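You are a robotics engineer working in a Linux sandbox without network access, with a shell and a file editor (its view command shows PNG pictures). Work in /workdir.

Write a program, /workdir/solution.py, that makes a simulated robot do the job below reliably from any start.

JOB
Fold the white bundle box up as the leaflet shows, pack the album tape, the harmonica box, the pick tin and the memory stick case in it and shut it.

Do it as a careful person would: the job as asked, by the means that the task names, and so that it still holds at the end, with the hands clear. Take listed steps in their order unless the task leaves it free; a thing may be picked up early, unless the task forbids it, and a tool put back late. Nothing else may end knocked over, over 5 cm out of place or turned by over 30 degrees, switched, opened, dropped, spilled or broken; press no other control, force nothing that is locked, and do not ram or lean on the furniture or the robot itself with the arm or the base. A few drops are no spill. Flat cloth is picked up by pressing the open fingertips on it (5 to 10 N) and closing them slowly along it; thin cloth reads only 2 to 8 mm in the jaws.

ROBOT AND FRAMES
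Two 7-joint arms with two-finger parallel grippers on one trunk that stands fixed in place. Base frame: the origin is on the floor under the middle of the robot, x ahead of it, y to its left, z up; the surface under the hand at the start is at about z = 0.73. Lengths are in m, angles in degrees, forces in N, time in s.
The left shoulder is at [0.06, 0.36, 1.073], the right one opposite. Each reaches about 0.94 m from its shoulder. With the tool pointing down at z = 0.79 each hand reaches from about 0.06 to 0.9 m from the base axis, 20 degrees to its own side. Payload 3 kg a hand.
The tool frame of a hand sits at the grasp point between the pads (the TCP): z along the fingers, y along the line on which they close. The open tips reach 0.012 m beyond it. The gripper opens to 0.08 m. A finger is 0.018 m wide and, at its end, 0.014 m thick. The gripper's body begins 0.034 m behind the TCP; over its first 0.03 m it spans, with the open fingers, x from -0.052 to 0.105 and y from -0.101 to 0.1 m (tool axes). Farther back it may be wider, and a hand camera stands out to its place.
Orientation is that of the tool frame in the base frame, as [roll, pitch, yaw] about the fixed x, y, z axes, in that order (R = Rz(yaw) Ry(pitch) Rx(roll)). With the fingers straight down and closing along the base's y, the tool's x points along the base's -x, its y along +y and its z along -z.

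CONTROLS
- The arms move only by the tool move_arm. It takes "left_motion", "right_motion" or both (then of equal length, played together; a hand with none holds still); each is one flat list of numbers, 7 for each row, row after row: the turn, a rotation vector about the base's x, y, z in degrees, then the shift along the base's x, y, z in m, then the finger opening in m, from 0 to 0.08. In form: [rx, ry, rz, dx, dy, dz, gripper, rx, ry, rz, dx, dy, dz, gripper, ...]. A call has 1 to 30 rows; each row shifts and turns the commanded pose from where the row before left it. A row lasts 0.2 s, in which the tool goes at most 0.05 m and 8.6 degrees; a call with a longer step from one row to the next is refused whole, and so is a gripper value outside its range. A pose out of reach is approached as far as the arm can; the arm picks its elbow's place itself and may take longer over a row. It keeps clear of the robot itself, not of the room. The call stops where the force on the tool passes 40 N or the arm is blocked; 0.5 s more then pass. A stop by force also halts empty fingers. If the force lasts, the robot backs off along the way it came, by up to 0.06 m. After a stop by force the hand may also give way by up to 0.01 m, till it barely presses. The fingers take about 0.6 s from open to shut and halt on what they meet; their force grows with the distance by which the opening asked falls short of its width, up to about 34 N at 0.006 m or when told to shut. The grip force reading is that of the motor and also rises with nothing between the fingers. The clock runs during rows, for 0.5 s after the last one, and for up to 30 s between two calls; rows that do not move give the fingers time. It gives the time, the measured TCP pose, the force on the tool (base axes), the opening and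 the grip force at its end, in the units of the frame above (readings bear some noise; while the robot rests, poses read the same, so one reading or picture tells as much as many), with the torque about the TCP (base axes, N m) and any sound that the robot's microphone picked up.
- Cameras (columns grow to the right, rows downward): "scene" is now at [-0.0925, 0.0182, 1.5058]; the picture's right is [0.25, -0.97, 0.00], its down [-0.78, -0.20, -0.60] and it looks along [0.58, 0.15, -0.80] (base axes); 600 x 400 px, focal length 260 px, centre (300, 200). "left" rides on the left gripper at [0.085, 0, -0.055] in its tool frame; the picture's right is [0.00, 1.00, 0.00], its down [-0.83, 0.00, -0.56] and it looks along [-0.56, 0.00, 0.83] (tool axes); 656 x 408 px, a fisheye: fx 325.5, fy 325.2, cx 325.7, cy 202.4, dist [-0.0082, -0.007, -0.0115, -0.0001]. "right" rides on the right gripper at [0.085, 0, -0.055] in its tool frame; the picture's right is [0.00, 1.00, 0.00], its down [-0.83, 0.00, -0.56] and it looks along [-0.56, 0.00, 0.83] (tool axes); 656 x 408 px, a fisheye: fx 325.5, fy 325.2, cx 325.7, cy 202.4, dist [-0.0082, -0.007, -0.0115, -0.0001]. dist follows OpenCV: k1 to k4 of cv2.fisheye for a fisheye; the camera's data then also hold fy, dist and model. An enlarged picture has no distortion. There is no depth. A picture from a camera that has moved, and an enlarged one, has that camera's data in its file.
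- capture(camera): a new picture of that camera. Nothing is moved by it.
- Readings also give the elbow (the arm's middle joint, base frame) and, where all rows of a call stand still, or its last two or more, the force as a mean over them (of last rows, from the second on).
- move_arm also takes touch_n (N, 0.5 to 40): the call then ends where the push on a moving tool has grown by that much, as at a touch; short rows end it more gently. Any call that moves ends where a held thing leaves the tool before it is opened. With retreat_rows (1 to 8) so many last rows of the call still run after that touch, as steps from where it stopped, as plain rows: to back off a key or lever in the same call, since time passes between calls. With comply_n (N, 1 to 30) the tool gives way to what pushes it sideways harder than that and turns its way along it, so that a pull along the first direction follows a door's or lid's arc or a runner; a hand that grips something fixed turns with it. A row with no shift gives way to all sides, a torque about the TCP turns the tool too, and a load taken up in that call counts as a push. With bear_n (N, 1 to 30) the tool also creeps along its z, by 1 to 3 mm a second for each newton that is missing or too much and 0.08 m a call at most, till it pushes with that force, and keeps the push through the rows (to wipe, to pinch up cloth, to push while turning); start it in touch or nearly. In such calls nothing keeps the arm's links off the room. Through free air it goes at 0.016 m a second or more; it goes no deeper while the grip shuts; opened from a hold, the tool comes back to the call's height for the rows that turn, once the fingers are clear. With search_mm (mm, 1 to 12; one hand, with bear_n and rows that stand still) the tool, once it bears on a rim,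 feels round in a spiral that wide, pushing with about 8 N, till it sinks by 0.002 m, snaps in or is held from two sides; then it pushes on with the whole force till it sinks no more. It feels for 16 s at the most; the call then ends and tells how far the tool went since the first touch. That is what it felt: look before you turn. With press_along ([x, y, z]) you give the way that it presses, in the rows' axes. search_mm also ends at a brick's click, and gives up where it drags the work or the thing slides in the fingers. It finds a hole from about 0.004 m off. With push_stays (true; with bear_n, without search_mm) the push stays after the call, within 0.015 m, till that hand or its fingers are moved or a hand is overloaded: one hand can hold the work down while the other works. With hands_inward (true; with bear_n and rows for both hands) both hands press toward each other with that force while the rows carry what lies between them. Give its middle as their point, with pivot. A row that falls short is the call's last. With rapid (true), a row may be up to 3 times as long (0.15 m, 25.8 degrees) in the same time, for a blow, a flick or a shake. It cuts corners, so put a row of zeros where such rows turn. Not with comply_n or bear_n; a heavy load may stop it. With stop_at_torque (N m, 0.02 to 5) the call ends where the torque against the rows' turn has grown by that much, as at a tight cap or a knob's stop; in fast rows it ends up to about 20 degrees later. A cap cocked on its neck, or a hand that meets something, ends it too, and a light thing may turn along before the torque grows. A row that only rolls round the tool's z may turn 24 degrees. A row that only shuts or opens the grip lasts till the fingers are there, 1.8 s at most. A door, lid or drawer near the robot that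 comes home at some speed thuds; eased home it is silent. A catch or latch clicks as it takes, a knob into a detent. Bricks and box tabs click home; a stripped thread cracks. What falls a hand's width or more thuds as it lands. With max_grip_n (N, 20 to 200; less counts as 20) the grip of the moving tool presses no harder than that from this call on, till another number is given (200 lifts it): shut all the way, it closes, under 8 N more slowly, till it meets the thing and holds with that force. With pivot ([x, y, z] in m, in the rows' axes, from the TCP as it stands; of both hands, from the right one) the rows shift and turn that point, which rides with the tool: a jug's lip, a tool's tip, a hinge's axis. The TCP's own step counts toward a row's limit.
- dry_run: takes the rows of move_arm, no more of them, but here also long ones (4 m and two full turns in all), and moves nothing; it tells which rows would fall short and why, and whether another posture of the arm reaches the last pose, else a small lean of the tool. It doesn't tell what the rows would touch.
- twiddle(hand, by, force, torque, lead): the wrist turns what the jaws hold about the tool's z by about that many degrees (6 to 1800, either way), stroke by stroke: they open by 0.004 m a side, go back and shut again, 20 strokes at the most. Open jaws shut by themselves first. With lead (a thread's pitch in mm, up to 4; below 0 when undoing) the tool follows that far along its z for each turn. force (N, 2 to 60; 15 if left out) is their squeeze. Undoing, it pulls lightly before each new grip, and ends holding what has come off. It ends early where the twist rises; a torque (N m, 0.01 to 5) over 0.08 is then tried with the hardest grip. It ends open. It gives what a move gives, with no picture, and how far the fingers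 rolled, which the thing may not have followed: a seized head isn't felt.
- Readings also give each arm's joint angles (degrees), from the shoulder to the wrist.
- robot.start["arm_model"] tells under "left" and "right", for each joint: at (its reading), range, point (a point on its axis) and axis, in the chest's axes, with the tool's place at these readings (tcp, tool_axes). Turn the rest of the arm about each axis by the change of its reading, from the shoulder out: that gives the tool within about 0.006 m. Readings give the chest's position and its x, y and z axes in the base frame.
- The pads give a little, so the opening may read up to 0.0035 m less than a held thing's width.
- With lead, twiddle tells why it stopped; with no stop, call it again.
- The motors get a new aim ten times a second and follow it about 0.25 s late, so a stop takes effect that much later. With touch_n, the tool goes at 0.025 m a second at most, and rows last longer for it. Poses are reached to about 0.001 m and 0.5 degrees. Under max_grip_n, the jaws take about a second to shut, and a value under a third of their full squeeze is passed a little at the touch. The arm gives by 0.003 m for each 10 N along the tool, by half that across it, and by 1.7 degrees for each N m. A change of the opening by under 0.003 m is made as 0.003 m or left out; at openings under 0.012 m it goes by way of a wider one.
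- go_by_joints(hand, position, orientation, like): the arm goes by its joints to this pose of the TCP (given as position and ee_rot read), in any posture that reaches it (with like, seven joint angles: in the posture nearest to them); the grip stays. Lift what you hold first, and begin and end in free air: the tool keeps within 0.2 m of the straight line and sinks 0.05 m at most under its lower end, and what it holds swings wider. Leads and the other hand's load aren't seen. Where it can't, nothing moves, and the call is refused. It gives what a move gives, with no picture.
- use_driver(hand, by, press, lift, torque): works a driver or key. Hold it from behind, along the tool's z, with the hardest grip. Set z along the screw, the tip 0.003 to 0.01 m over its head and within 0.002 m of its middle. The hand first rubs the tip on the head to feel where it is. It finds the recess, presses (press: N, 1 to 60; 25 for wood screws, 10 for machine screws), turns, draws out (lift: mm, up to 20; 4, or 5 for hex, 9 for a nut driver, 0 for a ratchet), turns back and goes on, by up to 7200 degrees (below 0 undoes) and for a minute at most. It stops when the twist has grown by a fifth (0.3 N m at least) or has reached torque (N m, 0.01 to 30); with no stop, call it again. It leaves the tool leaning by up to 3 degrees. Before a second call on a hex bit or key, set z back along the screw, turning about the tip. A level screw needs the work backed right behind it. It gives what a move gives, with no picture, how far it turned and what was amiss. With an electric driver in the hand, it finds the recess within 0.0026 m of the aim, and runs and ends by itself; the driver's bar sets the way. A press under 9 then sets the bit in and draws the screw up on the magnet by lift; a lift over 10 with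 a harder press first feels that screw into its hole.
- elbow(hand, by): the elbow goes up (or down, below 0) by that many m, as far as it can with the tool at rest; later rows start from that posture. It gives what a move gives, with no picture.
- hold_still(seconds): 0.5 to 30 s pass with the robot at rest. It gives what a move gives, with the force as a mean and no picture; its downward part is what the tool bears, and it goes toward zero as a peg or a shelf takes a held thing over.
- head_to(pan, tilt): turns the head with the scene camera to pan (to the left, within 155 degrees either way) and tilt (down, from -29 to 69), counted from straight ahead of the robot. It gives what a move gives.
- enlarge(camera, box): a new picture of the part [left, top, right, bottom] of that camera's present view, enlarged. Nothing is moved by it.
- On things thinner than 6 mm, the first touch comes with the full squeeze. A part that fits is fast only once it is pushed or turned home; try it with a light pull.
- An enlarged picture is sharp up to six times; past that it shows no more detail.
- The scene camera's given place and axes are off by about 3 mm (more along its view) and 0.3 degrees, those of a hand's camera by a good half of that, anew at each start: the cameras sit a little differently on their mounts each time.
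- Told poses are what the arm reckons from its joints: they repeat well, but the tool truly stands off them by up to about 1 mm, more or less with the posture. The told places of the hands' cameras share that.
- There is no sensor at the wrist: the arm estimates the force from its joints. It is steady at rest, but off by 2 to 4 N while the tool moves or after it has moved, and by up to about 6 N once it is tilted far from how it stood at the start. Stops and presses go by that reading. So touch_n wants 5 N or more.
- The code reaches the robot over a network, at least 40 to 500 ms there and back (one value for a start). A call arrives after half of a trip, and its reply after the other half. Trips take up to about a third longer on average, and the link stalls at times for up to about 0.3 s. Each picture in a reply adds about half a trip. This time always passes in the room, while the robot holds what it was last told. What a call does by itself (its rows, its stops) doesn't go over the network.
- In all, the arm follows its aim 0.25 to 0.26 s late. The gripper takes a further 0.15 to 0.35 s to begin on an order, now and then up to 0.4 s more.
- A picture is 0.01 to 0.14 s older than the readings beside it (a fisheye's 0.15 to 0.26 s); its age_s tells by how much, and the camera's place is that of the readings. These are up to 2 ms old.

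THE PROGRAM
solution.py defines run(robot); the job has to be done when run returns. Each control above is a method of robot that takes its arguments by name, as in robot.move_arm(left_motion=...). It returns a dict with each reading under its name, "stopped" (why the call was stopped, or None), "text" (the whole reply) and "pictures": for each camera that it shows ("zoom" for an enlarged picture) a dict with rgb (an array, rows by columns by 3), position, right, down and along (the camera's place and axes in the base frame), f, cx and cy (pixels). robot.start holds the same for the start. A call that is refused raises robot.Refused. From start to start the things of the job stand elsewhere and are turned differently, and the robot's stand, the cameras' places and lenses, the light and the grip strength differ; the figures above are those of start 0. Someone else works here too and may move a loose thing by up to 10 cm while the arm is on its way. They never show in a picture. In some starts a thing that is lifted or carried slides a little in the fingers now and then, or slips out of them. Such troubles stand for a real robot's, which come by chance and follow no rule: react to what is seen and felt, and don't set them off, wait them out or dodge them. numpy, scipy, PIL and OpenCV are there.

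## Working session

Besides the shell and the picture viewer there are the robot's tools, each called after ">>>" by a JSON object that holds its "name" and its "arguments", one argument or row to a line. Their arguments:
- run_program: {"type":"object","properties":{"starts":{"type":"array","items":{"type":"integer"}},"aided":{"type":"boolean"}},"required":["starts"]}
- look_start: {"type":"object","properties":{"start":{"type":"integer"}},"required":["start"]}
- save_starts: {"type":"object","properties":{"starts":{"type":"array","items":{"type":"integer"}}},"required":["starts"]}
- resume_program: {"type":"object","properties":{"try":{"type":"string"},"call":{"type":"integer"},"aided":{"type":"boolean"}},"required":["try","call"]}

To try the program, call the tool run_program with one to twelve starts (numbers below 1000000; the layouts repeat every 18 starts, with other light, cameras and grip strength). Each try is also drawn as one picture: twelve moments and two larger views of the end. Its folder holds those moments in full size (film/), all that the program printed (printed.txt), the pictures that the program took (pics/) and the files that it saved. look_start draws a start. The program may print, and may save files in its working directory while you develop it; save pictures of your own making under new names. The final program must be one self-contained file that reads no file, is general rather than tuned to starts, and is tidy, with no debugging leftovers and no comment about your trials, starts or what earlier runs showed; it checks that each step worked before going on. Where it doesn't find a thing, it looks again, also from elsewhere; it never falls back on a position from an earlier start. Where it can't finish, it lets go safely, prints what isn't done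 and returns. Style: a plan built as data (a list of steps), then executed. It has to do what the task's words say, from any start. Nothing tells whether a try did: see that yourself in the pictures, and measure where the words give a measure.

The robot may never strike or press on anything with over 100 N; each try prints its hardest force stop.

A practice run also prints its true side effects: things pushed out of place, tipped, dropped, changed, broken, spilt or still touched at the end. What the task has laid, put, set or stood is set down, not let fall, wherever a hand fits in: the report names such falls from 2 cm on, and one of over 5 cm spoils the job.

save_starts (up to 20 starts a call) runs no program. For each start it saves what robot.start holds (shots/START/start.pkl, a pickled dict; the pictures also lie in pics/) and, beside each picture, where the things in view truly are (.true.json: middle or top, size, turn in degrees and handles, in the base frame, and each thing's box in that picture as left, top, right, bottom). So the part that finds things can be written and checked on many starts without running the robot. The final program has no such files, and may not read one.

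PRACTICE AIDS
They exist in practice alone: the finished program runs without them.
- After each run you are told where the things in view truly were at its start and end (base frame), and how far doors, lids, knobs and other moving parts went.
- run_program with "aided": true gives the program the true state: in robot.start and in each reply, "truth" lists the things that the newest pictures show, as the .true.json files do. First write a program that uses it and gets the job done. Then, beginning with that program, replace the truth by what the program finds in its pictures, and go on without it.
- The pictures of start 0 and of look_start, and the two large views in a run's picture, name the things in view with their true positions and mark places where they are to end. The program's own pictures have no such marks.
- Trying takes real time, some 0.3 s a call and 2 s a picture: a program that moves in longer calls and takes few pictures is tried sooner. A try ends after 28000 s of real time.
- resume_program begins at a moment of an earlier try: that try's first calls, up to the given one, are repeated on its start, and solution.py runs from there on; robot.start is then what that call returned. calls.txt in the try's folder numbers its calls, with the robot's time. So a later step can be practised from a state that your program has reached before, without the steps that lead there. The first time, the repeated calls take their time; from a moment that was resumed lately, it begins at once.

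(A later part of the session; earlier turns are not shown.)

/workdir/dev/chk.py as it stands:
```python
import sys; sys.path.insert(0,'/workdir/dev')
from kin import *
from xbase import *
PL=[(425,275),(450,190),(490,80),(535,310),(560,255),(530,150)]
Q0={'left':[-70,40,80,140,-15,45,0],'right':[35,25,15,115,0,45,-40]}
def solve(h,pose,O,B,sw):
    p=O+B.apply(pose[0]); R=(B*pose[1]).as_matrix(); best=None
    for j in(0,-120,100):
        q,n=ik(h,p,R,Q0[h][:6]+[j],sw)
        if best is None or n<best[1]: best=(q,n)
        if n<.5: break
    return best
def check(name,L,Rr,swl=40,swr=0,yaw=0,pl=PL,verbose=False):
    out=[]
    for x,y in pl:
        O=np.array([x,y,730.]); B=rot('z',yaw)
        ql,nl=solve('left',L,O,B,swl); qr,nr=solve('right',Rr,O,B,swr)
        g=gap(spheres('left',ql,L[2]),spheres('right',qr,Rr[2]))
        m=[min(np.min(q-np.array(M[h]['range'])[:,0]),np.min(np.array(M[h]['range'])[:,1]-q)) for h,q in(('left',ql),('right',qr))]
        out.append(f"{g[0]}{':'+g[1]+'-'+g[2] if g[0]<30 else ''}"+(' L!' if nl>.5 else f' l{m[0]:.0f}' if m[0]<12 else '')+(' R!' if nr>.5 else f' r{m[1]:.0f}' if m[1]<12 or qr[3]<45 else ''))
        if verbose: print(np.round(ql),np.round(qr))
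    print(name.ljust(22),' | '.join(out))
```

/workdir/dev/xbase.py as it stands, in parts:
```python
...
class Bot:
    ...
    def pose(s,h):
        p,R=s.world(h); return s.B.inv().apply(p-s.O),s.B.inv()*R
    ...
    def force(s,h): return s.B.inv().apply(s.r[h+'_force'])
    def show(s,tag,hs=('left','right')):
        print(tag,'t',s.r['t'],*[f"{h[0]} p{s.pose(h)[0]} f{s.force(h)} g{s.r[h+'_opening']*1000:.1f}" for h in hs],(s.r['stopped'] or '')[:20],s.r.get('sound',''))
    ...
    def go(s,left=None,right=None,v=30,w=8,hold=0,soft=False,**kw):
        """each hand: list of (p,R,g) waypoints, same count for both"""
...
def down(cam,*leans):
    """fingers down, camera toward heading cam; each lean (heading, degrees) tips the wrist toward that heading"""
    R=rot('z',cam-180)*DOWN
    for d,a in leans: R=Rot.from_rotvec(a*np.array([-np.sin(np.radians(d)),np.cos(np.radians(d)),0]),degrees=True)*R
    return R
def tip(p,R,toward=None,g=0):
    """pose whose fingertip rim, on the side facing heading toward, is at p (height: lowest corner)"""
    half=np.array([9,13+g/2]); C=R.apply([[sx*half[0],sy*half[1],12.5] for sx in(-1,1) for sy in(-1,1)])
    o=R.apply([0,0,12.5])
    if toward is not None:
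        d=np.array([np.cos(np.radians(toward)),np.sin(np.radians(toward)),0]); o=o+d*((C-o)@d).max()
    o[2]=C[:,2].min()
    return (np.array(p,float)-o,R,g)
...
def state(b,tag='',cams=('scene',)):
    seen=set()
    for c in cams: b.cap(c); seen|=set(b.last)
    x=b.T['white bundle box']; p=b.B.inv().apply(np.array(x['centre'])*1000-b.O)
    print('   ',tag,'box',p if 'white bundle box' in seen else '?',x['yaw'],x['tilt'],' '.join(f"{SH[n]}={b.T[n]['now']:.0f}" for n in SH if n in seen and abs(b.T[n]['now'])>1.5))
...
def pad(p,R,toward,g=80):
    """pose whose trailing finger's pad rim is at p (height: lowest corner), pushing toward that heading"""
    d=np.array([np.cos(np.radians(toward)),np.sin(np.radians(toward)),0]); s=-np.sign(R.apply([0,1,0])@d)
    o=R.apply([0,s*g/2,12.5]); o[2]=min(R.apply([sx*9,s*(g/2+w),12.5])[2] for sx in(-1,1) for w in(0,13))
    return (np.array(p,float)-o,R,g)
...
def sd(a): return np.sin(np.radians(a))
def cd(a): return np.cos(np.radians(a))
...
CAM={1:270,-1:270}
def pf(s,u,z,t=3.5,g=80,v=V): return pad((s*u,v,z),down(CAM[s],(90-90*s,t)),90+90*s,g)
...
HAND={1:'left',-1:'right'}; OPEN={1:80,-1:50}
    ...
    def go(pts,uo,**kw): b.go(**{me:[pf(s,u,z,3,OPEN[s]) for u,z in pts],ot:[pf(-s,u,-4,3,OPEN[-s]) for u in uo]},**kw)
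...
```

```bash
cd /workdir; cat >> dev/xbase.py <<'F'
def hold_down(b,h,u,v,R,P,g=60,up=30,push=(0,0)):
    b.go(**{h:[tip((u,v,up),R,None,g),tip((u,v,9),R,None,g)]}); f0=b.force(h)[2]; z=3-P/2.6
    b.go(**{h:[tip((u,v,z),R,None,g)]},v=4,hold=1); f=b.force(h)[2]-f0
    z-=np.clip((P-f)/2.2,-4,6); b.go(**{h:[tip((u+push[0],v+push[1],z),R,None,g)]},v=3); print('hold',h,round(f,1),b.force(h))
def bite(b,h,head,cam,E,L,lat,g=46,t=3.5,lag=10,top=36):
    out=np.array([cd(head),sd(head),0]); R=down(cam,(head,t))
    P=lambda r,z: pad(out*r+np.array(lat)+(0,0,z),R,head+180,g)
    b.go(**{h:[P(E+13,25),P(E+13,4)]}); b.go(**{h:[P(E+12,-2.5),P(E-lag,-2.5)]},v=3,hold=1)
    d=b.pose(h)[0]-P(0,0)[0]; r=d@out; b.show(f'edge {r:.1f} z {d[2]:.1f}')
    H=r-L; A=np.linspace(0,top,5)[1:]; K=(1,1,.9,.75)
    b.go(**{h:[P(H+L-lag,-1)]+[P(H+(L-lag*k)*cd(a)-2*sd(a),d[2]+(L-lag*k*.7)*sd(a)+1.5*cd(a)) for a,k in zip(A,K)]},v=3.5,hold=1); b.show('bit'); state(b,'',(h,))
    b.go(**{h:[P(H+L+2,L*.35),P(H+L+12,L*.35)]},v=6); state(b,'rel',(h,))
def bite_pair(b,H,L,v,P=25,uh=62,sides=(1,-1)):
    for s in sides:
        me,ot=HAND[s],HAND[-s]; R=down(90+90*s,(90+90*s,14))
        b.go(**{ot:[tip((-s*(uh+30),v-10,60),R,None,60)],me:[pf(s,H+L+13,50,3.5,46,v)]})
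        hold_down(b,ot,-s*(uh-8),v-10,R,P,push=(s*5,0))
        bite(b,me,90-90*s,CAM[s],H+L,L,(0,v,0))
        b.go(**{ot:[tip((-s*(uh-8),v-10,8),R,None,60),tip((-s*(uh+30),v-10,60),R,None,60)]},v=15)
F
PYTHONPATH=dev python3 - <<'F'
from chk import *
pl=[(575,195),(495,160),(620,135),(520,-30),(570,20),(535,170)]
v=210
def Hd(s,z): return tip((s*49,v-10,z),down(90-90*s,(90-90*s,14)),None,60)
for yaw in (20,30):
 for swl in (0,20,40):
  print(yaw,swl)
  check('near bite',Hd(1,-6),pf(-1,124,22,3.5,46,v),swl,-15,yaw,pl=pl)
  check('far bite',pf(1,124,22,3.5,46,v),Hd(-1,-6),swl,-15,yaw,pl=pl)
F
```

```text
20 0
near bite              17:l6-body | 5:wrist-wrist | 9:fore-l7 | 1:wrist-wrist | 10:fore-l7 | 14:wrist-wrist
far bite               22:body-box r12 | 4:wrist-wrist | 22:body-box | 0:wrist-wrist | 15:wrist-wrist | 16:wrist-wrist
20 20
near bite              1:fore-l7 | 7:wrist-l7 | 0:fore-l7 | 11:wrist-l7 | 8:wrist-l7 | 8:wrist-l7
far bite               12:wrist-l7 r12 | 15:wrist-l7 | 12:wrist-l7 | 22:body-box | 21:wrist-l7 | 13:wrist-l7
20 40
near bite              8:wrist-l7 | 14:wrist-l7 | 9:wrist-l7 | 22:box-body | 21:wrist-l7 | 11:wrist-l7
far bite               18:wrist-l7 r12 | 22:body-box | 20:wrist-l7 | 22:body-box | 22:body-box | 22:body-box
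30 0
near bite              18:l6-body | 16:wrist-wrist | 11:fore-l7 | 14:wrist-wrist | 14:fore-l7 | 18:l6-body
far bite               22:body-box | 16:wrist-wrist | 17:wrist-l7 | 12:wrist-l7 | 12:wrist-l7 | 22:body-box
30 20
near bite              7:wrist-l7 | 10:wrist-l7 | 7:wrist-l7 | 22:box-body | 14:wrist-l7 | 8:wrist-l7
far bite               17:wrist-l7 | 22:body-box | 19:wrist-l7 | 22:body-box | 22:body-box | 22:body-box
30 40
near bite              16:wrist-l7 | 22:box-body | 19:wrist-l7 | 22:box-body | 22:box-body | 22:box-body
far bite               22:body-box | 22:body-box | 22:body-box | 22:body-box | 22:body-box | 22:body-box
```

```bash
cd /workdir; ls; ls dev; ls runs | tail -5; wc -l dev/*.py; cat dev/xbase.py
```

```text
dev
pics
runs
shots
solution.py
start0
chk.py
gaps.py
geo0.py
kin.py
lib.py
mk.sh
rect18.py
sheet.py
xbase.py
060_start13
061_start13
062_start13
063_start13
064_start13
   22 dev/chk.py
   10 dev/gaps.py
   16 dev/geo0.py
   55 dev/kin.py
   13 dev/lib.py
   15 dev/rect18.py
   13 dev/sheet.py
  367 dev/xbase.py
  511 total
import numpy as np, pickle, time
from scipy.spatial.transform import Rotation as Rot, Slerp
np.set_printoptions(precision=1,suppress=True,linewidth=200)
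DOWN=Rot.from_euler('xyz',[180,0,180],degrees=True)
def rot(ax,a): return Rot.from_euler(ax,a,degrees=True)
LOG=[]
class Bot:
    """poses in the box frame, mm, z=0 at the table"""
    def __init__(s,robot):
        s.robot=robot; s.r=robot.start; s.T={}; s.note(s.r)
        s.g={h:s.r[h+'_opening']*1000 for h in ('left','right')}
        s.O=np.array([0,0,730.]); s.B=rot('z',0)
        s.cmd={h:s.world(h) for h in s.g}
    def note(s,r):
        if 'left_position' in r: s.r=r; LOG.append({k:r[k] for k in r if k.startswith(('left_','right_')) or k=='t'})
        for t in r.get('truth') or []: s.T[t['name'].replace('white bundle box ','')]=t
        s.last=[t['name'].replace('white bundle box ','') for t in r.get('truth') or []]
        return r
    def frame(s):
        b=s.T['white bundle box']; s.O=np.array([b['centre'][0]*1000,b['centre'][1]*1000,730.]); s.B=rot('z',b['yaw'])
    def world(s,h): return np.array(s.r[h+'_position'])*1000,Rot.from_euler('xyz',s.r[h+'_ee_rot'],degrees=True)
    def pose(s,h):
        p,R=s.world(h); return s.B.inv().apply(p-s.O),s.B.inv()*R
    def aim(s,h):
        p,R=s.cmd[h]; return s.B.inv().apply(p-s.O),s.B.inv()*R
    def sync(s,*hs):
        for h in hs: s.cmd[h]=s.world(h)
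    def force(s,h): return s.B.inv().apply(s.r[h+'_force'])
    def show(s,tag,hs=('left','right')):
        print(tag,'t',s.r['t'],*[f"{h[0]} p{s.pose(h)[0]} f{s.force(h)} g{s.r[h+'_opening']*1000:.1f}" for h in hs],(s.r['stopped'] or '')[:20],s.r.get('sound',''))
    def ang(s,tag='',look=True):
        if look: s.note(s.robot.capture(camera='scene'))
        b=s.T['white bundle box']
        print('  ANG',tag,b['centre'],b['yaw'],b['tilt'],{''.join(w[0] for w in n.split())+('d' if n=='lid' else ''):s.T[n]['now'] for n in s.last if 'now' in s.T[n] and abs(s.T[n]['now'])>0.4})
    def zoom(s,p=(0,0,20),half=200):
        c=s.robot.start['pictures'].get('scene') or s.robot.capture(camera='scene')['pictures']['scene']
        q=(s.O+s.B.apply(p))/1000-c['position']; z=q@c['along']
        x,y=c['cx']+c['f']*(q@c['right'])/z,c['cy']+c['f']*(q@c['down'])/z; w=c['f']*half/1000/z
        return s.note(s.robot.enlarge(camera='scene',box=[int(x-w),int(y-w*2/3),int(x+w),int(y+w*2/3)]))
    def extra(s):
        return ' | '.join(l for l in s.r['text'].split('\n') if not l.startswith(('t:','left_','right_','chest','head pan','left joints allow','right joints allow')))[:400]
    def cap(s,h):
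        return s.note(s.robot.capture(camera=h))
    def go(s,left=None,right=None,v=30,w=8,hold=0,soft=False,**kw):
        """each hand: list of (p,R,g) waypoints, same count for both"""
        P={h:([x] if isinstance(x,tuple) else list(x)) for h,x in (('left',left),('right',right)) if x is not None}
        cur={h:s.aim(h) for h in P}; rows={h:[] for h in P}
        for k in range(max(len(x) for x in P.values())):
            seg={};n=1
            for h in P:
                p,R,g=P[h][min(k,len(P[h])-1)]
                p=cur[h][0] if p is None else np.array(p,float); R=cur[h][1] if R is None else R; g=s.g[h] if g is None else g
                d=s.B.apply(p-cur[h][0]); rv=s.B.apply((R*cur[h][1].inv()).as_rotvec(degrees=True))
                n=max(n,int(np.ceil(np.linalg.norm(d)/v)),int(np.ceil(np.linalg.norm(rv)/w)))
                seg[h]=(rv,d,s.g[h],g); cur[h]=(p,R); n=max(n,int(np.ceil(abs(g-s.g[h])/22))); s.g[h]=g
            for h in P:
                rv,d,g0,g=seg[h]; m=max(1,min(n,int(abs(g-g0)/4))); rows[h]+=[list(rv/n)+list(d/n/1000)+[min(.08,max(0,(g0+(g-g0)*np.ceil((i+1)*m/n)/m)/1000))] for i in range(n)]
        for h in P: rows[h]+=[[0]*6+[s.g[h]/1000]]*hold
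        N=len(rows[h]); m=-(-N//30); 
        for c in np.array_split(np.arange(N),m):
            s.note(s.robot.move_arm(**{h+'_motion':[float(x) for i in c for x in rows[h][i]] for h in P},**kw))
            if s.r['stopped']:
                if 'touch_n' not in kw and not soft: print('STOP',s.r['stopped'][:90]); s.sync('left','right'); s.show('stop'); s.ang('stop'); raise SystemExit
                s.sync(*P); return s.r
        for h in P:
            s.cmd[h]=(s.O+s.B.apply(cur[h][0]),s.B*cur[h][1])
            e=np.linalg.norm(s.cmd[h][0]-s.world(h)[0])
            if e>18: print('SHORT',h,round(e,1),s.extra()); s.sync(h)
        return s.r
def down(cam,*leans):
    """fingers down, camera toward heading cam; each lean (heading, degrees) tips the wrist toward that heading"""
    R=rot('z',cam-180)*DOWN
    for d,a in leans: R=Rot.from_rotvec(a*np.array([-np.sin(np.radians(d)),np.cos(np.radians(d)),0]),degrees=True)*R
    return R
def tip(p,R,toward=None,g=0):
    """pose whose fingertip rim, on the side facing heading toward, is at p (height: lowest corner)"""
    half=np.array([9,13+g/2]); C=R.apply([[sx*half[0],sy*half[1],12.5] for sx in(-1,1) for sy in(-1,1)])
    o=R.apply([0,0,12.5])
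    if toward is not None:
        d=np.array([np.cos(np.radians(toward)),np.sin(np.radians(toward)),0]); o=o+d*((C-o)@d).max()
    o[2]=C[:,2].min()
    return (np.array(p,float)-o,R,g)
SH={'left side':'ls','right side':'rs','left front ear':'lfe','right front ear':'rfe','left back ear':'lbe','right back ear':'rbe','front wall':'fw','wall top':'wt','inner wall':'iw','back wall':'bw','lid':'lid','left lid wing':'lw','right lid wing':'rw','lid flap':'flap'}
def state(b,tag='',cams=('scene',)):
    seen=set()
    for c in cams: b.cap(c); seen|=set(b.last)
    x=b.T['white bundle box']; p=b.B.inv().apply(np.array(x['centre'])*1000-b.O)
    print('   ',tag,'box',p if 'white bundle box' in seen else '?',x['yaw'],x['tilt'],' '.join(f"{SH[n]}={b.T[n]['now']:.0f}" for n in SH if n in seen and abs(b.T[n]['now'])>1.5))
def home(b,x,y): b.O=np.array([x,y,730.]); b.B=rot('z',0)
def drag(b,dx,dy):
    R=b.B.inv()*down(180,(90,15)); d=b.B.inv().apply([dx,dy,0])*1.1
    b.go(left=[((0,30,150),R,0),tip((0,30,12),R)]); b.go(left=[tip((0,30,-.7),R)],v=2,hold=1)
    b.go(left=[tip(d+(0,30,-.7),R)],v=5); b.show('dragged',('left',))
    b.go(left=[tip(d+(0,30,150),R)]); state(b,'drag',('scene','left')); b.frame()
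def pad(p,R,toward,g=80):
    """pose whose trailing finger's pad rim is at p (height: lowest corner), pushing toward that heading"""
    d=np.array([np.cos(np.radians(toward)),np.sin(np.radians(toward)),0]); s=-np.sign(R.apply([0,1,0])@d)
    o=R.apply([0,s*g/2,12.5]); o[2]=min(R.apply([sx*9,s*(g/2+w),12.5])[2] for sx in(-1,1) for w in(0,13))
    return (np.array(p,float)-o,R,g)
V=50
def far(c,z,t=3.5): return pad((157.5-c,V,z),down(270,(0,t)),180)
def near(c,z,t=4.5): return pad((-157.5+c,V,z),down(270,(180,t)),0,50)
def foot(c,z): return tip((108-c,V-10,z),down(180,(0,3)),180,50)
def carry(b,x,y):
    b.go(left=[far(0,150)],right=[((-170,-200,220),down(270),50),near(-8,150)])
    b.go(left=[far(-8,150),far(-8,10)],right=[near(-8,150),near(-8,10)])
    b.go(left=[far(-8,-1)],right=[near(-8,-1)],v=2,hold=1); b.show('down')
    b.go(left=[far(2,-1)],right=[near(2,-1)],v=2,hold=1); b.show('clamp')
    b.O[:2]=(x,y); y0=b.T['white bundle box']['yaw']; O0=np.array(b.T['white bundle box']['centre'])*1000
    L=[];Rr=[];b.B=rot('z',0)
    for k in np.linspace(0,1,9)[1:]:
        Q=rot('z',y0*(1-k)); o=np.r_[(O0-b.O)[:2]*(1-k),0]
        for W,(p,R,g) in((L,far(2,-1)),(Rr,near(2,-1))): W.append((o+Q.apply(p),Q*R,g))
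    b.go(left=L,right=Rr,v=6,hold=1); b.show('carried'); state(b,'',('left',))
def sd(a): return np.sin(np.radians(a))
def cd(a): return np.cos(np.radians(a))
def xf(s,u,z,t=4,g=80,v=15):
    """x face of hand on side s (+1 far, -1 near) at distance u from the middle"""
    return tip((s*u,v,z),down(180,(90-90*s,t)),90+90*s,g)
def both(b,pts,**kw):
    return b.go(left=[xf(1,*p) for p in pts],right=[xf(-1,*p) for p in pts],**kw)
CAM={1:270,-1:270}
def pf(s,u,z,t=3.5,g=80,v=V): return pad((s*u,v,z),down(CAM[s],(90-90*s,t)),90+90*s,g)
def arc(th,A,L=51,k=2.35):
    """commanded pad place for a side at th with force A along it"""
    P=5.2/k
    return (106.5+(L-A/k)*cd(th)-P*sd(th),(L-A/3.)*sd(th)+1.5*(1-cd(th))+P*cd(th)*min(1,th/13))
HAND={1:'left',-1:'right'}; OPEN={1:80,-1:50}
def crack(b,s):
    me,ot=HAND[s],HAND[-s]
    def go(pts,uo,**kw): b.go(**{me:[pf(s,u,z,3,OPEN[s]) for u,z in pts],ot:[pf(-s,u,-4,3,OPEN[-s]) for u in uo]},**kw)
    go([(160,-2)],[160],v=3); go([(152.5,-2)],[152.5],v=2,hold=1); b.show('clamp')
    N=(b.force('left')[0]-b.force('right')[0])/2; e=(N-11)/1.17
    go([(152.5+e,14),(147+e,14)],[152.5,149.5],v=2,hold=1); b.show('buckle'); state(b,'',(me,))
    for u,z in((145,17),(143,20),(141,23)):
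        go([(u+e,z)],[149.5],v=2,hold=1); b.show(f'{u},{z}'); state(b,'',(me,))
    go([(155,17),(166,8)],[155,162],v=4); state(b,'rel',(me,))
def crack(b,s):
    me,ot=HAND[s],HAND[-s]
    def go(u,z,uo=None,zo=0,**kw):
        W={me:[pf(s,u,z,3,OPEN[s])]}
        if uo: W[ot]=[pf(-s,uo,zo,1.5)]
        b.go(**W,**kw); return s*b.force(me)[0]
    go(165,4,165,4,v=5); go(163,-1.5,163,1,v=3); go(155,-1.5,155,1,v=2.5)
    u=149.5; N=go(u,-1.5,152,-7,v=2,hold=1); b.show('clamp'); c0=0; n0=15
    for z,n in((9,19),(15,20),(21,20),(26,19)):
        c=51-np.sqrt(51**2-(z+1)**2); u+=c0-c-(n-N)/1.8; c0=c
        N=go(u,z,v=2,hold=1); b.show(f'{u:.1f},{z}'); state(b,'',(me,))
    go(155,17,v=4); go(165,8,165,4,v=4); state(b,'rel',(me,))
def sweep(th,N,d=9):
    if th<=95: return (106.5+51*cd(th)+1.5*sd(th)-N/2.1,1.5+51*sd(th)-1.5*cd(th)-d)
    return (106.5+42*cd(th)+(1.5-N/2.3)*sd(th),1.5+42*sd(th)-(1.5-N/2.8)*cd(th))
def press(b,h,u,v,R,P,g=80,up=90):
    b.go(**{h:[tip((u,v,up),R,None,g),tip((u,v,10),R,None,g)]}); b.go(**{h:[tip((u,v,3-P/3.),R,None,g)]},v=3,hold=1)
def earpose(s,e,ph,R,r=36,z=24,off=0):
    d=np.array([-s*sd(ph),e*cd(ph)]); n=np.array([-s*cd(ph),-e*sd(ph)])
    p=np.array([s*108,e*83.3])+r*d-(1.5+off)*n
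    return tip((*p,z),R,np.degrees(np.arctan2(n[1],n[0])))
def ear(b,h,s,e,top,hold=0):
    R=down(180,(90*e,8)); a=earpose(s,e,0,R,off=22)
    b.go(**{h:[(a[0]+(0,0,60),R,0),a]})
    b.go(**{h:[earpose(s,e,ph,R) for ph in np.r_[np.arange(0,top-8,15),top]]},v=10,hold=hold); b.show('ear',(h,)); state(b,'',(h,))
    a=earpose(s,e,top,R,off=0)
    b.go(**{h:[earpose(s,e,top-25,R,z=35),earpose(s,e,top-55,R,z=50),earpose(s,e,top-70,R,z=65),earpose(s,e,top-70,R,z=85)]},v=20); state(b,'rel',(h,))

CAM[1]=90
def jaws(s,e,ui,uo,v,z,lean=12):
    R=down(180-90*e,(90*e,lean)); p,R,g=tip((s*(ui+uo)/2,e*v,z),R,-90*e,uo-ui); return p,R,g
def ear(b,h,s,e,last=84,hold=5):
    J=lambda *a: jaws(s,e,*a)
    b.go(**{h:[J(144,144,113,85),J(144,144,113,42)]})
    b.go(**{h:[J(128,128,113,24),J(85,128,103,22),J(70,128,85,22),J(70,114,52,22),J(last,110,45,22)]},v=10,hold=hold); b.show('ear',(h,)); state(b,'',(h,))
    b.go(**{h:[J(66,126,55,22),J(64,126,95,22),J(64,126,105,85)]},v=20); state(b,'rel',(h,))
M={'left': {'at': [3.72, -2.23, 1.04, 133.48, 0.03, 48.74, 4.73], 'range': [[-164.0, 164.0], [-99.0, 99.0], [-164.0, 164.0], [6.0, 174.0], [-164.0, 164.0], [-33.0, 179.0], [-209.0, 119.0]], 'point': [[0.06, 0.36, 0.0], [0.06, 0.36, 0.0], [0.0477, 0.3608, 0.3158], [0.1299, 0.354, 0.319], [0.4718, 0.3256, 0.1278], [0.4718, 0.3256, 0.1278], [0.5595, 0.3184, 0.0208]], 'axis': [[0.0, 0.0, -1.0], [0.0648, 0.9979, 0.0], [0.0388, -0.0025, -0.9992], [0.0829, 0.9966, 0.0007], [-0.7493, 0.0619, 0.6593], [0.0826, 0.9966, 0.0003], [-0.0003, -0.0003, 1.0]], 'tcp': [0.5596, 0.3184, -0.0792], 'tool_axes': [[-1.0, 0.0001, -0.0003], [0.0001, 1.0, 0.0003], [0.0003, 0.0003, -1.0]]}, 'right': {'at': [16.31, -1.57, 7.95, 133.2, 0.38, 48.35, 24.12], 'range': [[-164.0, 164.0], [-99.0, 99.0], [-164.0, 164.0], [6.0, 174.0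], [-164.0, 164.0], [-33.0, 179.0], [-209.0, 119.0]], 'point': [[0.06, -0.36, 0.0], [0.06, -0.36, 0.0], [0.0517, -0.3624, 0.3159], [0.1269, -0.3285, 0.3181], [0.4388, -0.1888, 0.1246], [0.4388, -0.1888, 0.1246], [0.5191, -0.1528, 0.0176]], 'axis': [[0.0, 0.0, 1.0], [-0.2809, 0.9598, 0.0], [-0.0263, -0.0077, 0.9996], [-0.4109, 0.9117, -0.0038], [0.6823, 0.3048, -0.6645], [-0.4068, 0.9135, 0.0012], [-0.0003, 0.0012, -1.0]], 'tcp': [0.5191, -0.1527, -0.0824], 'tool_axes': [[-1.0, 0.002, 0.0003], [0.002, 1.0, 0.0012], [-0.0003, 0.0012, -1.0]]}}
CH=np.array([0,0,1073.1])
def rod(a,t):
    K=np.array([[0,-a[2],a[1]],[a[2],0,-a[0]],[-a[1],a[0],0]]); return np.eye(3)+np.sin(t)*K+(1-np.cos(t))*K@K
PT={h:np.array(M[h]['point'])*1000+CH for h in M}; AX={h:np.array(M[h]['axis'])/np.linalg.norm(M[h]['axis'],axis=1)[:,None] for h in M}
def fk(h,q):
    R=np.eye(3); t=np.zeros(3); P=[];A=[]
    for i in range(7):
        P.append(R@PT[h][i]+t); A.append(R@AX[h][i])
        Q=rod(AX[h][i],np.radians(q[i]-M[h]['at'][i])); t=t+R@(PT[h][i]-Q@PT[h][i]); R=R@Q
    return np.array(P),np.array(A),R@(np.array(M[h]['tcp'])*1000+CH)+t,R@np.array(M[h]['tool_axes']).T
def swivel(h,q):
    P,A,p,R=fk(h,q); w=P[5]-P[0]; w/=np.linalg.norm(w); e=P[3]-P[0]; e-=w*(e@w); up=np.array([0,0,1.])-w*w[2]; up/=np.linalg.norm(up)
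    return np.degrees(np.arctan2(e@np.cross(up,w),e@up))   # + = elbow to the left
def ik(h,p,R,q0,sw=None,it=60):
    """nearest solution (least-norm steps); with sw the swivel is held"""
    q=np.array(q0,float); lo,hi=np.array(M[h]['range']).T
    for _ in range(it):
        P,A,t,Q=fk(h,q); e=np.r_[p-t,200*Rot.from_matrix(R@Q.T).as_rotvec()]
        J=np.vstack([np.cross(A,t-P).T,200*A.T])
        if sw is not None:
            s=swivel(h,q); J=np.vstack([J,[200*(swivel(h,q+np.eye(7)[i]*.01)-s)/.01 for i in range(7)]]); e=np.r_[e,200*np.radians(sw-s)]
        n=np.linalg.norm(e)
        if n<.05: break
        q=np.clip(q+np.degrees(J.T@np.linalg.solve(J@J.T+30*np.eye(len(e)),e*min(1,60/n))),lo,hi)
    return q,n

def byj(b,h,pose,sw):
    p=b.O+b.B.apply(pose[0]); R=b.B*pose[1]; a=np.degrees(np.arctan2(p[1]-PT[h][0][1],p[0]-PT[h][0][0])); C=[]
    for j in(0,-120,80):
        q,n=ik(h,p,R.as_matrix(),[a,20,0,125,0,40,j],sw); C.append((n>1,-np.minimum(q-np.array(M[h]['range'])[:,0],np.array(M[h]['range'])[:,1]-q).min(),list(map(float,q))))
    q=min(C)[2]
    b.note(b.robot.go_by_joints(hand=h,position=list(map(float,p/1000)),orientation=list(map(float,R.as_euler('xyz',degrees=True))),like=q)); b.sync(h); print(h,np.array(q),b.r[h+'_joint angles'])
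def jaws(s,e,ui,uo,v,z,inward=0,lean=12):
    R=down(180-90*e,(90*e,lean),(90+90*s,inward)); p,R,g=tip((s*(ui+uo)/2,e*v,z),R,-90*e,uo-ui); return p,R,g
def ear(b,h,s,e,last=84,hold=5):
    J=lambda *a: jaws(s,e,*a)
    b.go(**{h:[J(146,146,113,85,15),J(146,146,113,40,15)]})
    b.go(**{h:[J(128,128,113,26,10),J(85,128,103,22),J(70,128,85,22),J(70,114,52,22),J(last,110,45,22)]},v=10,w=4,hold=hold); b.show('ear',(h,)); state(b,'',(h,))
    b.go(**{h:[J(66,126,55,22),J(64,126,95,22),J(64,126,105,85)]},v=20); state(b,'rel',(h,))
def press(b,h,u,v,R,P,g=80,up=90):
    b.go(**{h:[tip((u,v,up),R,None,g),tip((u,v,10),R,None,g)]}); z=3-P/3.; b.go(**{h:[tip((u,v,z),R,None,g)]},v=3,hold=1)
    e=P-b.force(h)[2]
    if abs(e)>3: b.go(**{h:[tip((u,v,z-e/2.6),R,None,g)]},v=3,hold=1)
def earp(s,e,ph,z=17,off=0,r=44,lean=12):
    k=np.clip((ph-70)/40,0,1); out=np.interp(ph,[60,120],[5,-5]); g=np.interp(ph,[60,120],[36,14])
    R=down(180-90*e,(90*e,lean),(90-90*s,out))
    u=108-r*sd(ph)+(1.5+off)*cd(ph)-13*k; v=83.3+r*cd(ph)+(1.5+off)*sd(ph)
    y=np.sign(R.apply([0,1,0])[0])*s; x=-1
    o=R.apply([x*9,y*g/2,12.5]); o[2]=R.apply([0,y*(g/2+6),12.5])[2]
    return (np.array([s*u,e*v,z])-o,R,g)
def ear(b,h,s,e,top=145,hold=5):
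    E=lambda *a,**k: earp(s,e,*a,**k)
    b.go(**{h:[E(0,85,17),E(0,17,17)]})
    b.go(**{h:[E(ph) for ph in (0,20,40)]},v=7); b.show('ear',(h,)); state(b,'',(h,))
    b.go(**{h:[E(ph) for ph in (60,80,100,120,top)]},v=8,hold=hold); b.show('ear',(h,)); state(b,'',(h,))
    b.go(**{h:[E(120),E(100),E(80),E(75,30,6),E(75,85,12)]},v=20); state(b,'rel',(h,))
def fp(v,z,t=3,g=45,u=0): return pad((u,-v,z),down(180,(270,t)),90,g)
def assume(b,h,pose): b.cmd[h]=(b.O+b.B.apply(pose[0]),b.B*pose[1]); b.g[h]=pose[2]
def lead(v,z,g,t,corner=13,u=0):
    """leading finger of the right hand; corner 13: its outer corner, 0: its pad corner"""
    R=down(180,(270,t)); return (np.array([u,v,z])-R.apply([0,g/2+corner,12.5]),R,g)
def palm(u,z,roll=0,g=10,v=89,lean=12):
    """middle of the underside of the left hand's body at (u,v,z); roll>0: far end low"""
    R=down(90,(90,lean),(0,roll)); return (np.array([u,v,z],float)-R.apply([0,0,-34]),R,g)
HL=down(90,(90,12)); HR=down(270,(270,12))
def trail(v,z,g,t,u=0):
    R=down(180,(270,t)); return (np.array([u,v,z])-R.apply([0,-g/2,12.5]),R,g)
def ear(b,h,s,e,top=160,hold=2):
    E=lambda *a,**k: earp(s,e,*a,**k)
    b.go(**{h:[E(0,85,17),E(0,17,17)]})
    b.go(**{h:[E(ph) for ph in (0,20,40,60,80,100,120,140,top)]},v=9,hold=hold); b.show('ear',(h,)); state(b,'',(h,))
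    b.go(**{h:[E(140),E(115),E(90),E(80,30,6),E(80,85,12)]},v=25); state(b,'rel',(h,))
def palm_on(b):
    b.go(left=[palm(20,110,5),palm(20,72,5)])
    b.go(left=[palm(20,67,5),palm(10,62,5),palm(0,56,5),palm(-1,52,5)],v=4,hold=1); b.show('far'); state(b,'',('scene',))
    T=lambda u,z,g=0: tip((u,-45,z),HR,0,g)
    b.go(right=[tip((0,-50,8),HR,None,80),tip((0,-45,85),HR,None,60),T(-138,85),T(-138,38)])
    b.go(right=[T(-108,42)],v=7); b.show('near')
    b.go(left=[palm(-1,50,2.5),palm(-1,43,0,30)],right=[T(-108,42),T(-120,42)],v=3,w=1.5,hold=1); b.show('level'); state(b,'',('scene','right'))
    b.go(right=[T(-125,90)])
import re
def go(s,left=None,right=None,v=30,w=8,hold=0,soft=False,carrying=False,**kw):
    P={h:([x] if isinstance(x,tuple) else list(x)) for h,x in (('left',left),('right',right)) if x is not None}
    cur={h:(*s.aim(h),s.g[h]) for h in s.g}; T=[]
    for k in range(max(len(x) for x in P.values())):
        nxt=dict(cur); n=1
        for h in P:
            p,R,g=P[h][min(k,len(P[h])-1)]
            nxt[h]=(cur[h][0] if p is None else np.array(p,float),cur[h][1] if R is None else R,cur[h][2] if g is None else g)
            n=max(n,int(np.ceil(np.linalg.norm(nxt[h][0]-cur[h][0])/v)),int(np.ceil(np.degrees((nxt[h][1]*cur[h][1].inv()).magnitude())/w)),int(np.ceil(abs(nxt[h][2]-cur[h][2])/22)))
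        for i in range(1,n+1):
            row={}
            for h in cur:
                (p0,R0,g0),(p1,R1,g1)=cur[h],nxt[h]; m=max(1,min(n,int(abs(g1-g0)/4)))
                row[h]=(p0+(p1-p0)*i/n,Rot.from_rotvec((R1*R0.inv()).as_rotvec()*i/n)*R0,g0+(g1-g0)*np.ceil(i*m/n)/m)
            T.append(row)
        cur=nxt
    T+=[cur]*hold; hs=list(P); tries=0
    while T:
        n=-(-len(T)//(-(-len(T)//30))); M={}
        for h in hs:
            p0,R0=s.aim(h); M[h+'_motion']=[]
            for row in T[:n]:
                p,R,g=row[h]; M[h+'_motion']+=[float(x) for x in(*s.B.apply((R*R0.inv()).as_rotvec(degrees=True)),*s.B.apply(p-p0)/1000,min(.08,max(0,g/1000)))]; p0,R0=p,R
        s.note(s.robot.move_arm(**M,**kw)); why=s.r['stopped']
        if not why:
            for h in hs: s.cmd[h]=(s.O+s.B.apply(T[n-1][h][0]),s.B*T[n-1][h][1]); s.g[h]=T[n-1][h][2]
            T=T[n:]; continue
        k=min(n,int((re.search(r'row (\d+)',why) or [0,n])[1]))-1
        for h in hs: s.g[h]=T[k][h][2]
        s.sync('left','right')
        if 'left the tool' in why and not carrying and tries<8:
            print('  (left the tool, row',k,')'); tries+=1; hs=['left','right']; T=T[max(0,k-1):]; continue
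        if 'touch_n' not in kw and not soft: print('STOP',why[:90]); s.show('stop'); s.ang('stop'); raise SystemExit
        return s.r
    for h in P:
        e=np.linalg.norm(s.cmd[h][0]-s.world(h)[0])
        if e>18: print('SHORT',h,round(e,1),s.extra()); s.sync(h)
    return s.r
Bot.go=go
def crack(b,s,H=106.5,L=51,v=50,k=1,xface=False):
    me,ot=HAND[s],HAND[-s]; E=H+L
    P=(lambda s,u,z,t,g: xf(s,u,z,t,30,v)) if xface else (lambda s,u,z,t,g: pf(s,u,z,t,g,v))
    def go(u,z,uo=None,zo=0,**kw):
        W={me:[P(s,u,z,3,OPEN[s])]}
        if uo: W[ot]=[P(-s,uo,zo,1.5,80 if s<0 else 50)]
        b.go(**W,**kw); return s*b.force(me)[0]
    go(E+7.5,4,E+7.5,4,v=10); go(E+5.5,-1.5,E+5.5,1,v=3); go(E-2.5,-1.5,E-2.5,1,v=2.5)
    u=E-8; N=go(u,-1.5,E-5.5,-7,v=2,hold=1); b.show('clamp'); c0=0
    for z,n in((9,19),(15,20),(21,20),(26,19)):
        z*=L/51; c=L-np.sqrt(L**2-(z+1)**2); u+=c0-c-(n*k-N)/1.8; c0=c
        N=go(u,z,v=2,hold=1); b.show(f'{u:.1f},{z:.1f}'); state(b,'',(me,))
    go(E-2.5,17*L/51,v=4); go(E+7.5,8,E+7.5,4,v=4); state(b,'rel',(me,))
def wsweep(th,N,H=102,L=42.5,d=9):
    if th<=95: return (H+L*cd(th)+1.5*sd(th)-N/2.1,max(1,1.5+L*sd(th)-1.5*cd(th)-d))
    r=L-8; return (H+r*cd(th)+(1.5-N/2.3)*sd(th),1.5+r*sd(th)-(1.5-N/2.8)*cd(th))
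def slide(b,x,y,yaw):
    W=lambda z,g: ((0,-83,z),down(180),g)
    b.go(right=[W(100,30),W(42,30)]); b.go(right=[W(42,0)],hold=3); b.show('grip')
    O0=b.O.copy(); y0=b.B.as_euler('xyz',degrees=True)[2]; b.O=np.array([x,y,730.]); b.B=rot('z',yaw); P=[]
    for k in np.linspace(0,1,5)[1:]:
        Q=rot('z',(y0-yaw)*(1-k)); p,R,g=W(42,0); P.append((b.B.inv().apply(O0-b.O)*(1-k)+Q.apply(p),Q*R,g))
    b.go(right=P,v=10,w=3,hold=1); b.go(right=[W(42,30)],hold=1); b.go(right=[W(110,30)]); state(b,'slid',('right','scene')); b.frame()
byj0=byj
def byj(b,h,pose,sw):
    try: byj0(b,h,pose,sw)
    except b.robot.Refused as e: print('byj refused'); b.go(**{h:[pose]}); print(b.r[h+'_joint angles'])
def crack(b,s,H=106.5,L=51,v=50,k=1,g=46,t=3.5):
    me,ot=HAND[s],HAND[-s]; E=H+L
    def go(u,z,uo=None,zo=0,**kw):
        W={me:[pf(s,u,z,t,g,v)]}
        if uo: W[ot]=[pf(-s,uo,zo,1.5,80,v)]
        b.go(**W,**kw); return s*b.force(me)[0]
    go(E+7.5,5,E+7.5,5,v=10); go(E+5.5,-1.5,E+5.5,1,v=3); go(E-2.5,-1.5,E-2.5,1,v=2.5)
    u=E-7; N=go(u,-1.5,E-5.5,-7,v=2,hold=1); b.show('clamp'); c0=0
    for z,n in((9,19),(15,20),(21,20),(26,19)):
        z*=L/51; c=L-np.sqrt(L**2-(z+1)**2); u+=c0-c-np.clip((n*k-N)/1.8,-3,3); c0=c
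        N=go(u,z,v=2,hold=1); b.show(f'{u:.1f},{z:.1f}'); state(b,'',(me,))
    go(E-2.5,17*L/51,v=4); go(E+7.5,8,E+7.5,5,v=4); state(b,'rel',(me,))
def bite(b,h,head,cam,E,L,lat,g=42,t=4,lag=7.5,top=36):
    out=np.array([cd(head),sd(head),0]); R=down(cam,(head,t))
    P=lambda r,z: pad(out*r+np.array(lat)+(0,0,z),R,head+180,g)
    b.go(**{h:[P(E+13,25),P(E+13,4)]}); b.go(**{h:[P(E+12,-1.5),P(E-lag,-1.5)]},v=3,hold=1)
    d=b.pose(h)[0]-P(0,0)[0]; r=d@out; b.show(f'edge {r:.1f} z {d[2]:.1f}')
    H=r-L
    b.go(**{h:[P(H+L-lag,-1)]+[P(H+(L-lag)*cd(a)-2*sd(a),1+(L-lag*.7)*sd(a)+1.5*cd(a)) for a in np.linspace(0,top,5)[1:]]},v=2.5,hold=1); b.show('bit'); state(b,'',(h,))
    b.go(**{h:[P(H+L+2,L*.35),P(H+L+12,L*.35)]},v=6); state(b,'rel',(h,))
def bite_pair(b,H,L,v,P=22,uh=68):
    for s in(1,-1):
        me,ot=HAND[s],HAND[-s]; R=down(CAM[-s],(90+90*s,-1))
        Hd=lambda z: (np.array([-s*uh,v,z])+R.apply([0,0,-12.5])-np.array([s*40,0,0]),R,80)
        b.go(**{ot:[Hd(30),Hd(10)],me:[pf(s,H+L+13,25,4,42,v)]}); b.go(**{ot:[Hd(3-P/2.4)]},v=4)
        bite(b,me,90-90*s,CAM[s],H+L,L,(0,v,0))
        b.go(**{ot:[Hd(30)]},v=12)
def hold_down(b,h,u,v,R,P,g=60,up=30,push=(0,0)):
    b.go(**{h:[tip((u,v,up),R,None,g),tip((u,v,9),R,None,g)]}); f0=b.force(h)[2]; z=3-P/2.6
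    b.go(**{h:[tip((u,v,z),R,None,g)]},v=4,hold=1); f=b.force(h)[2]-f0
    z-=np.clip((P-f)/2.2,-4,6); b.go(**{h:[tip((u+push[0],v+push[1],z),R,None,g)]},v=3); print('hold',h,round(f,1),b.force(h))
def bite(b,h,head,cam,E,L,lat,g=46,t=3.5,lag=10,top=36):
    out=np.array([cd(head),sd(head),0]); R=down(cam,(head,t))
    P=lambda r,z: pad(out*r+np.array(lat)+(0,0,z),R,head+180,g)
    b.go(**{h:[P(E+13,25),P(E+13,4)]}); b.go(**{h:[P(E+12,-2.5),P(E-lag,-2.5)]},v=3,hold=1)
    d=b.pose(h)[0]-P(0,0)[0]; r=d@out; b.show(f'edge {r:.1f} z {d[2]:.1f}')
    H=r-L; A=np.linspace(0,top,5)[1:]; K=(1,1,.9,.75)
    b.go(**{h:[P(H+L-lag,-1)]+[P(H+(L-lag*k)*cd(a)-2*sd(a),d[2]+(L-lag*k*.7)*sd(a)+1.5*cd(a)) for a,k in zip(A,K)]},v=3.5,hold=1); b.show('bit'); state(b,'',(h,))
    b.go(**{h:[P(H+L+2,L*.35),P(H+L+12,L*.35)]},v=6); state(b,'rel',(h,))
def bite_pair(b,H,L,v,P=25,uh=62,sides=(1,-1)):
    for s in sides:
        me,ot=HAND[s],HAND[-s]; R=down(90+90*s,(90+90*s,14))
        b.go(**{ot:[tip((-s*(uh+30),v-10,60),R,None,60)],me:[pf(s,H+L+13,50,3.5,46,v)]})
        hold_down(b,ot,-s*(uh-8),v-10,R,P,push=(s*5,0))
        bite(b,me,90-90*s,CAM[s],H+L,L,(0,v,0))
        b.go(**{ot:[tip((-s*(uh-8),v-10,8),R,None,60),tip((-s*(uh+30),v-10,60),R,None,60)]},v=15)
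```

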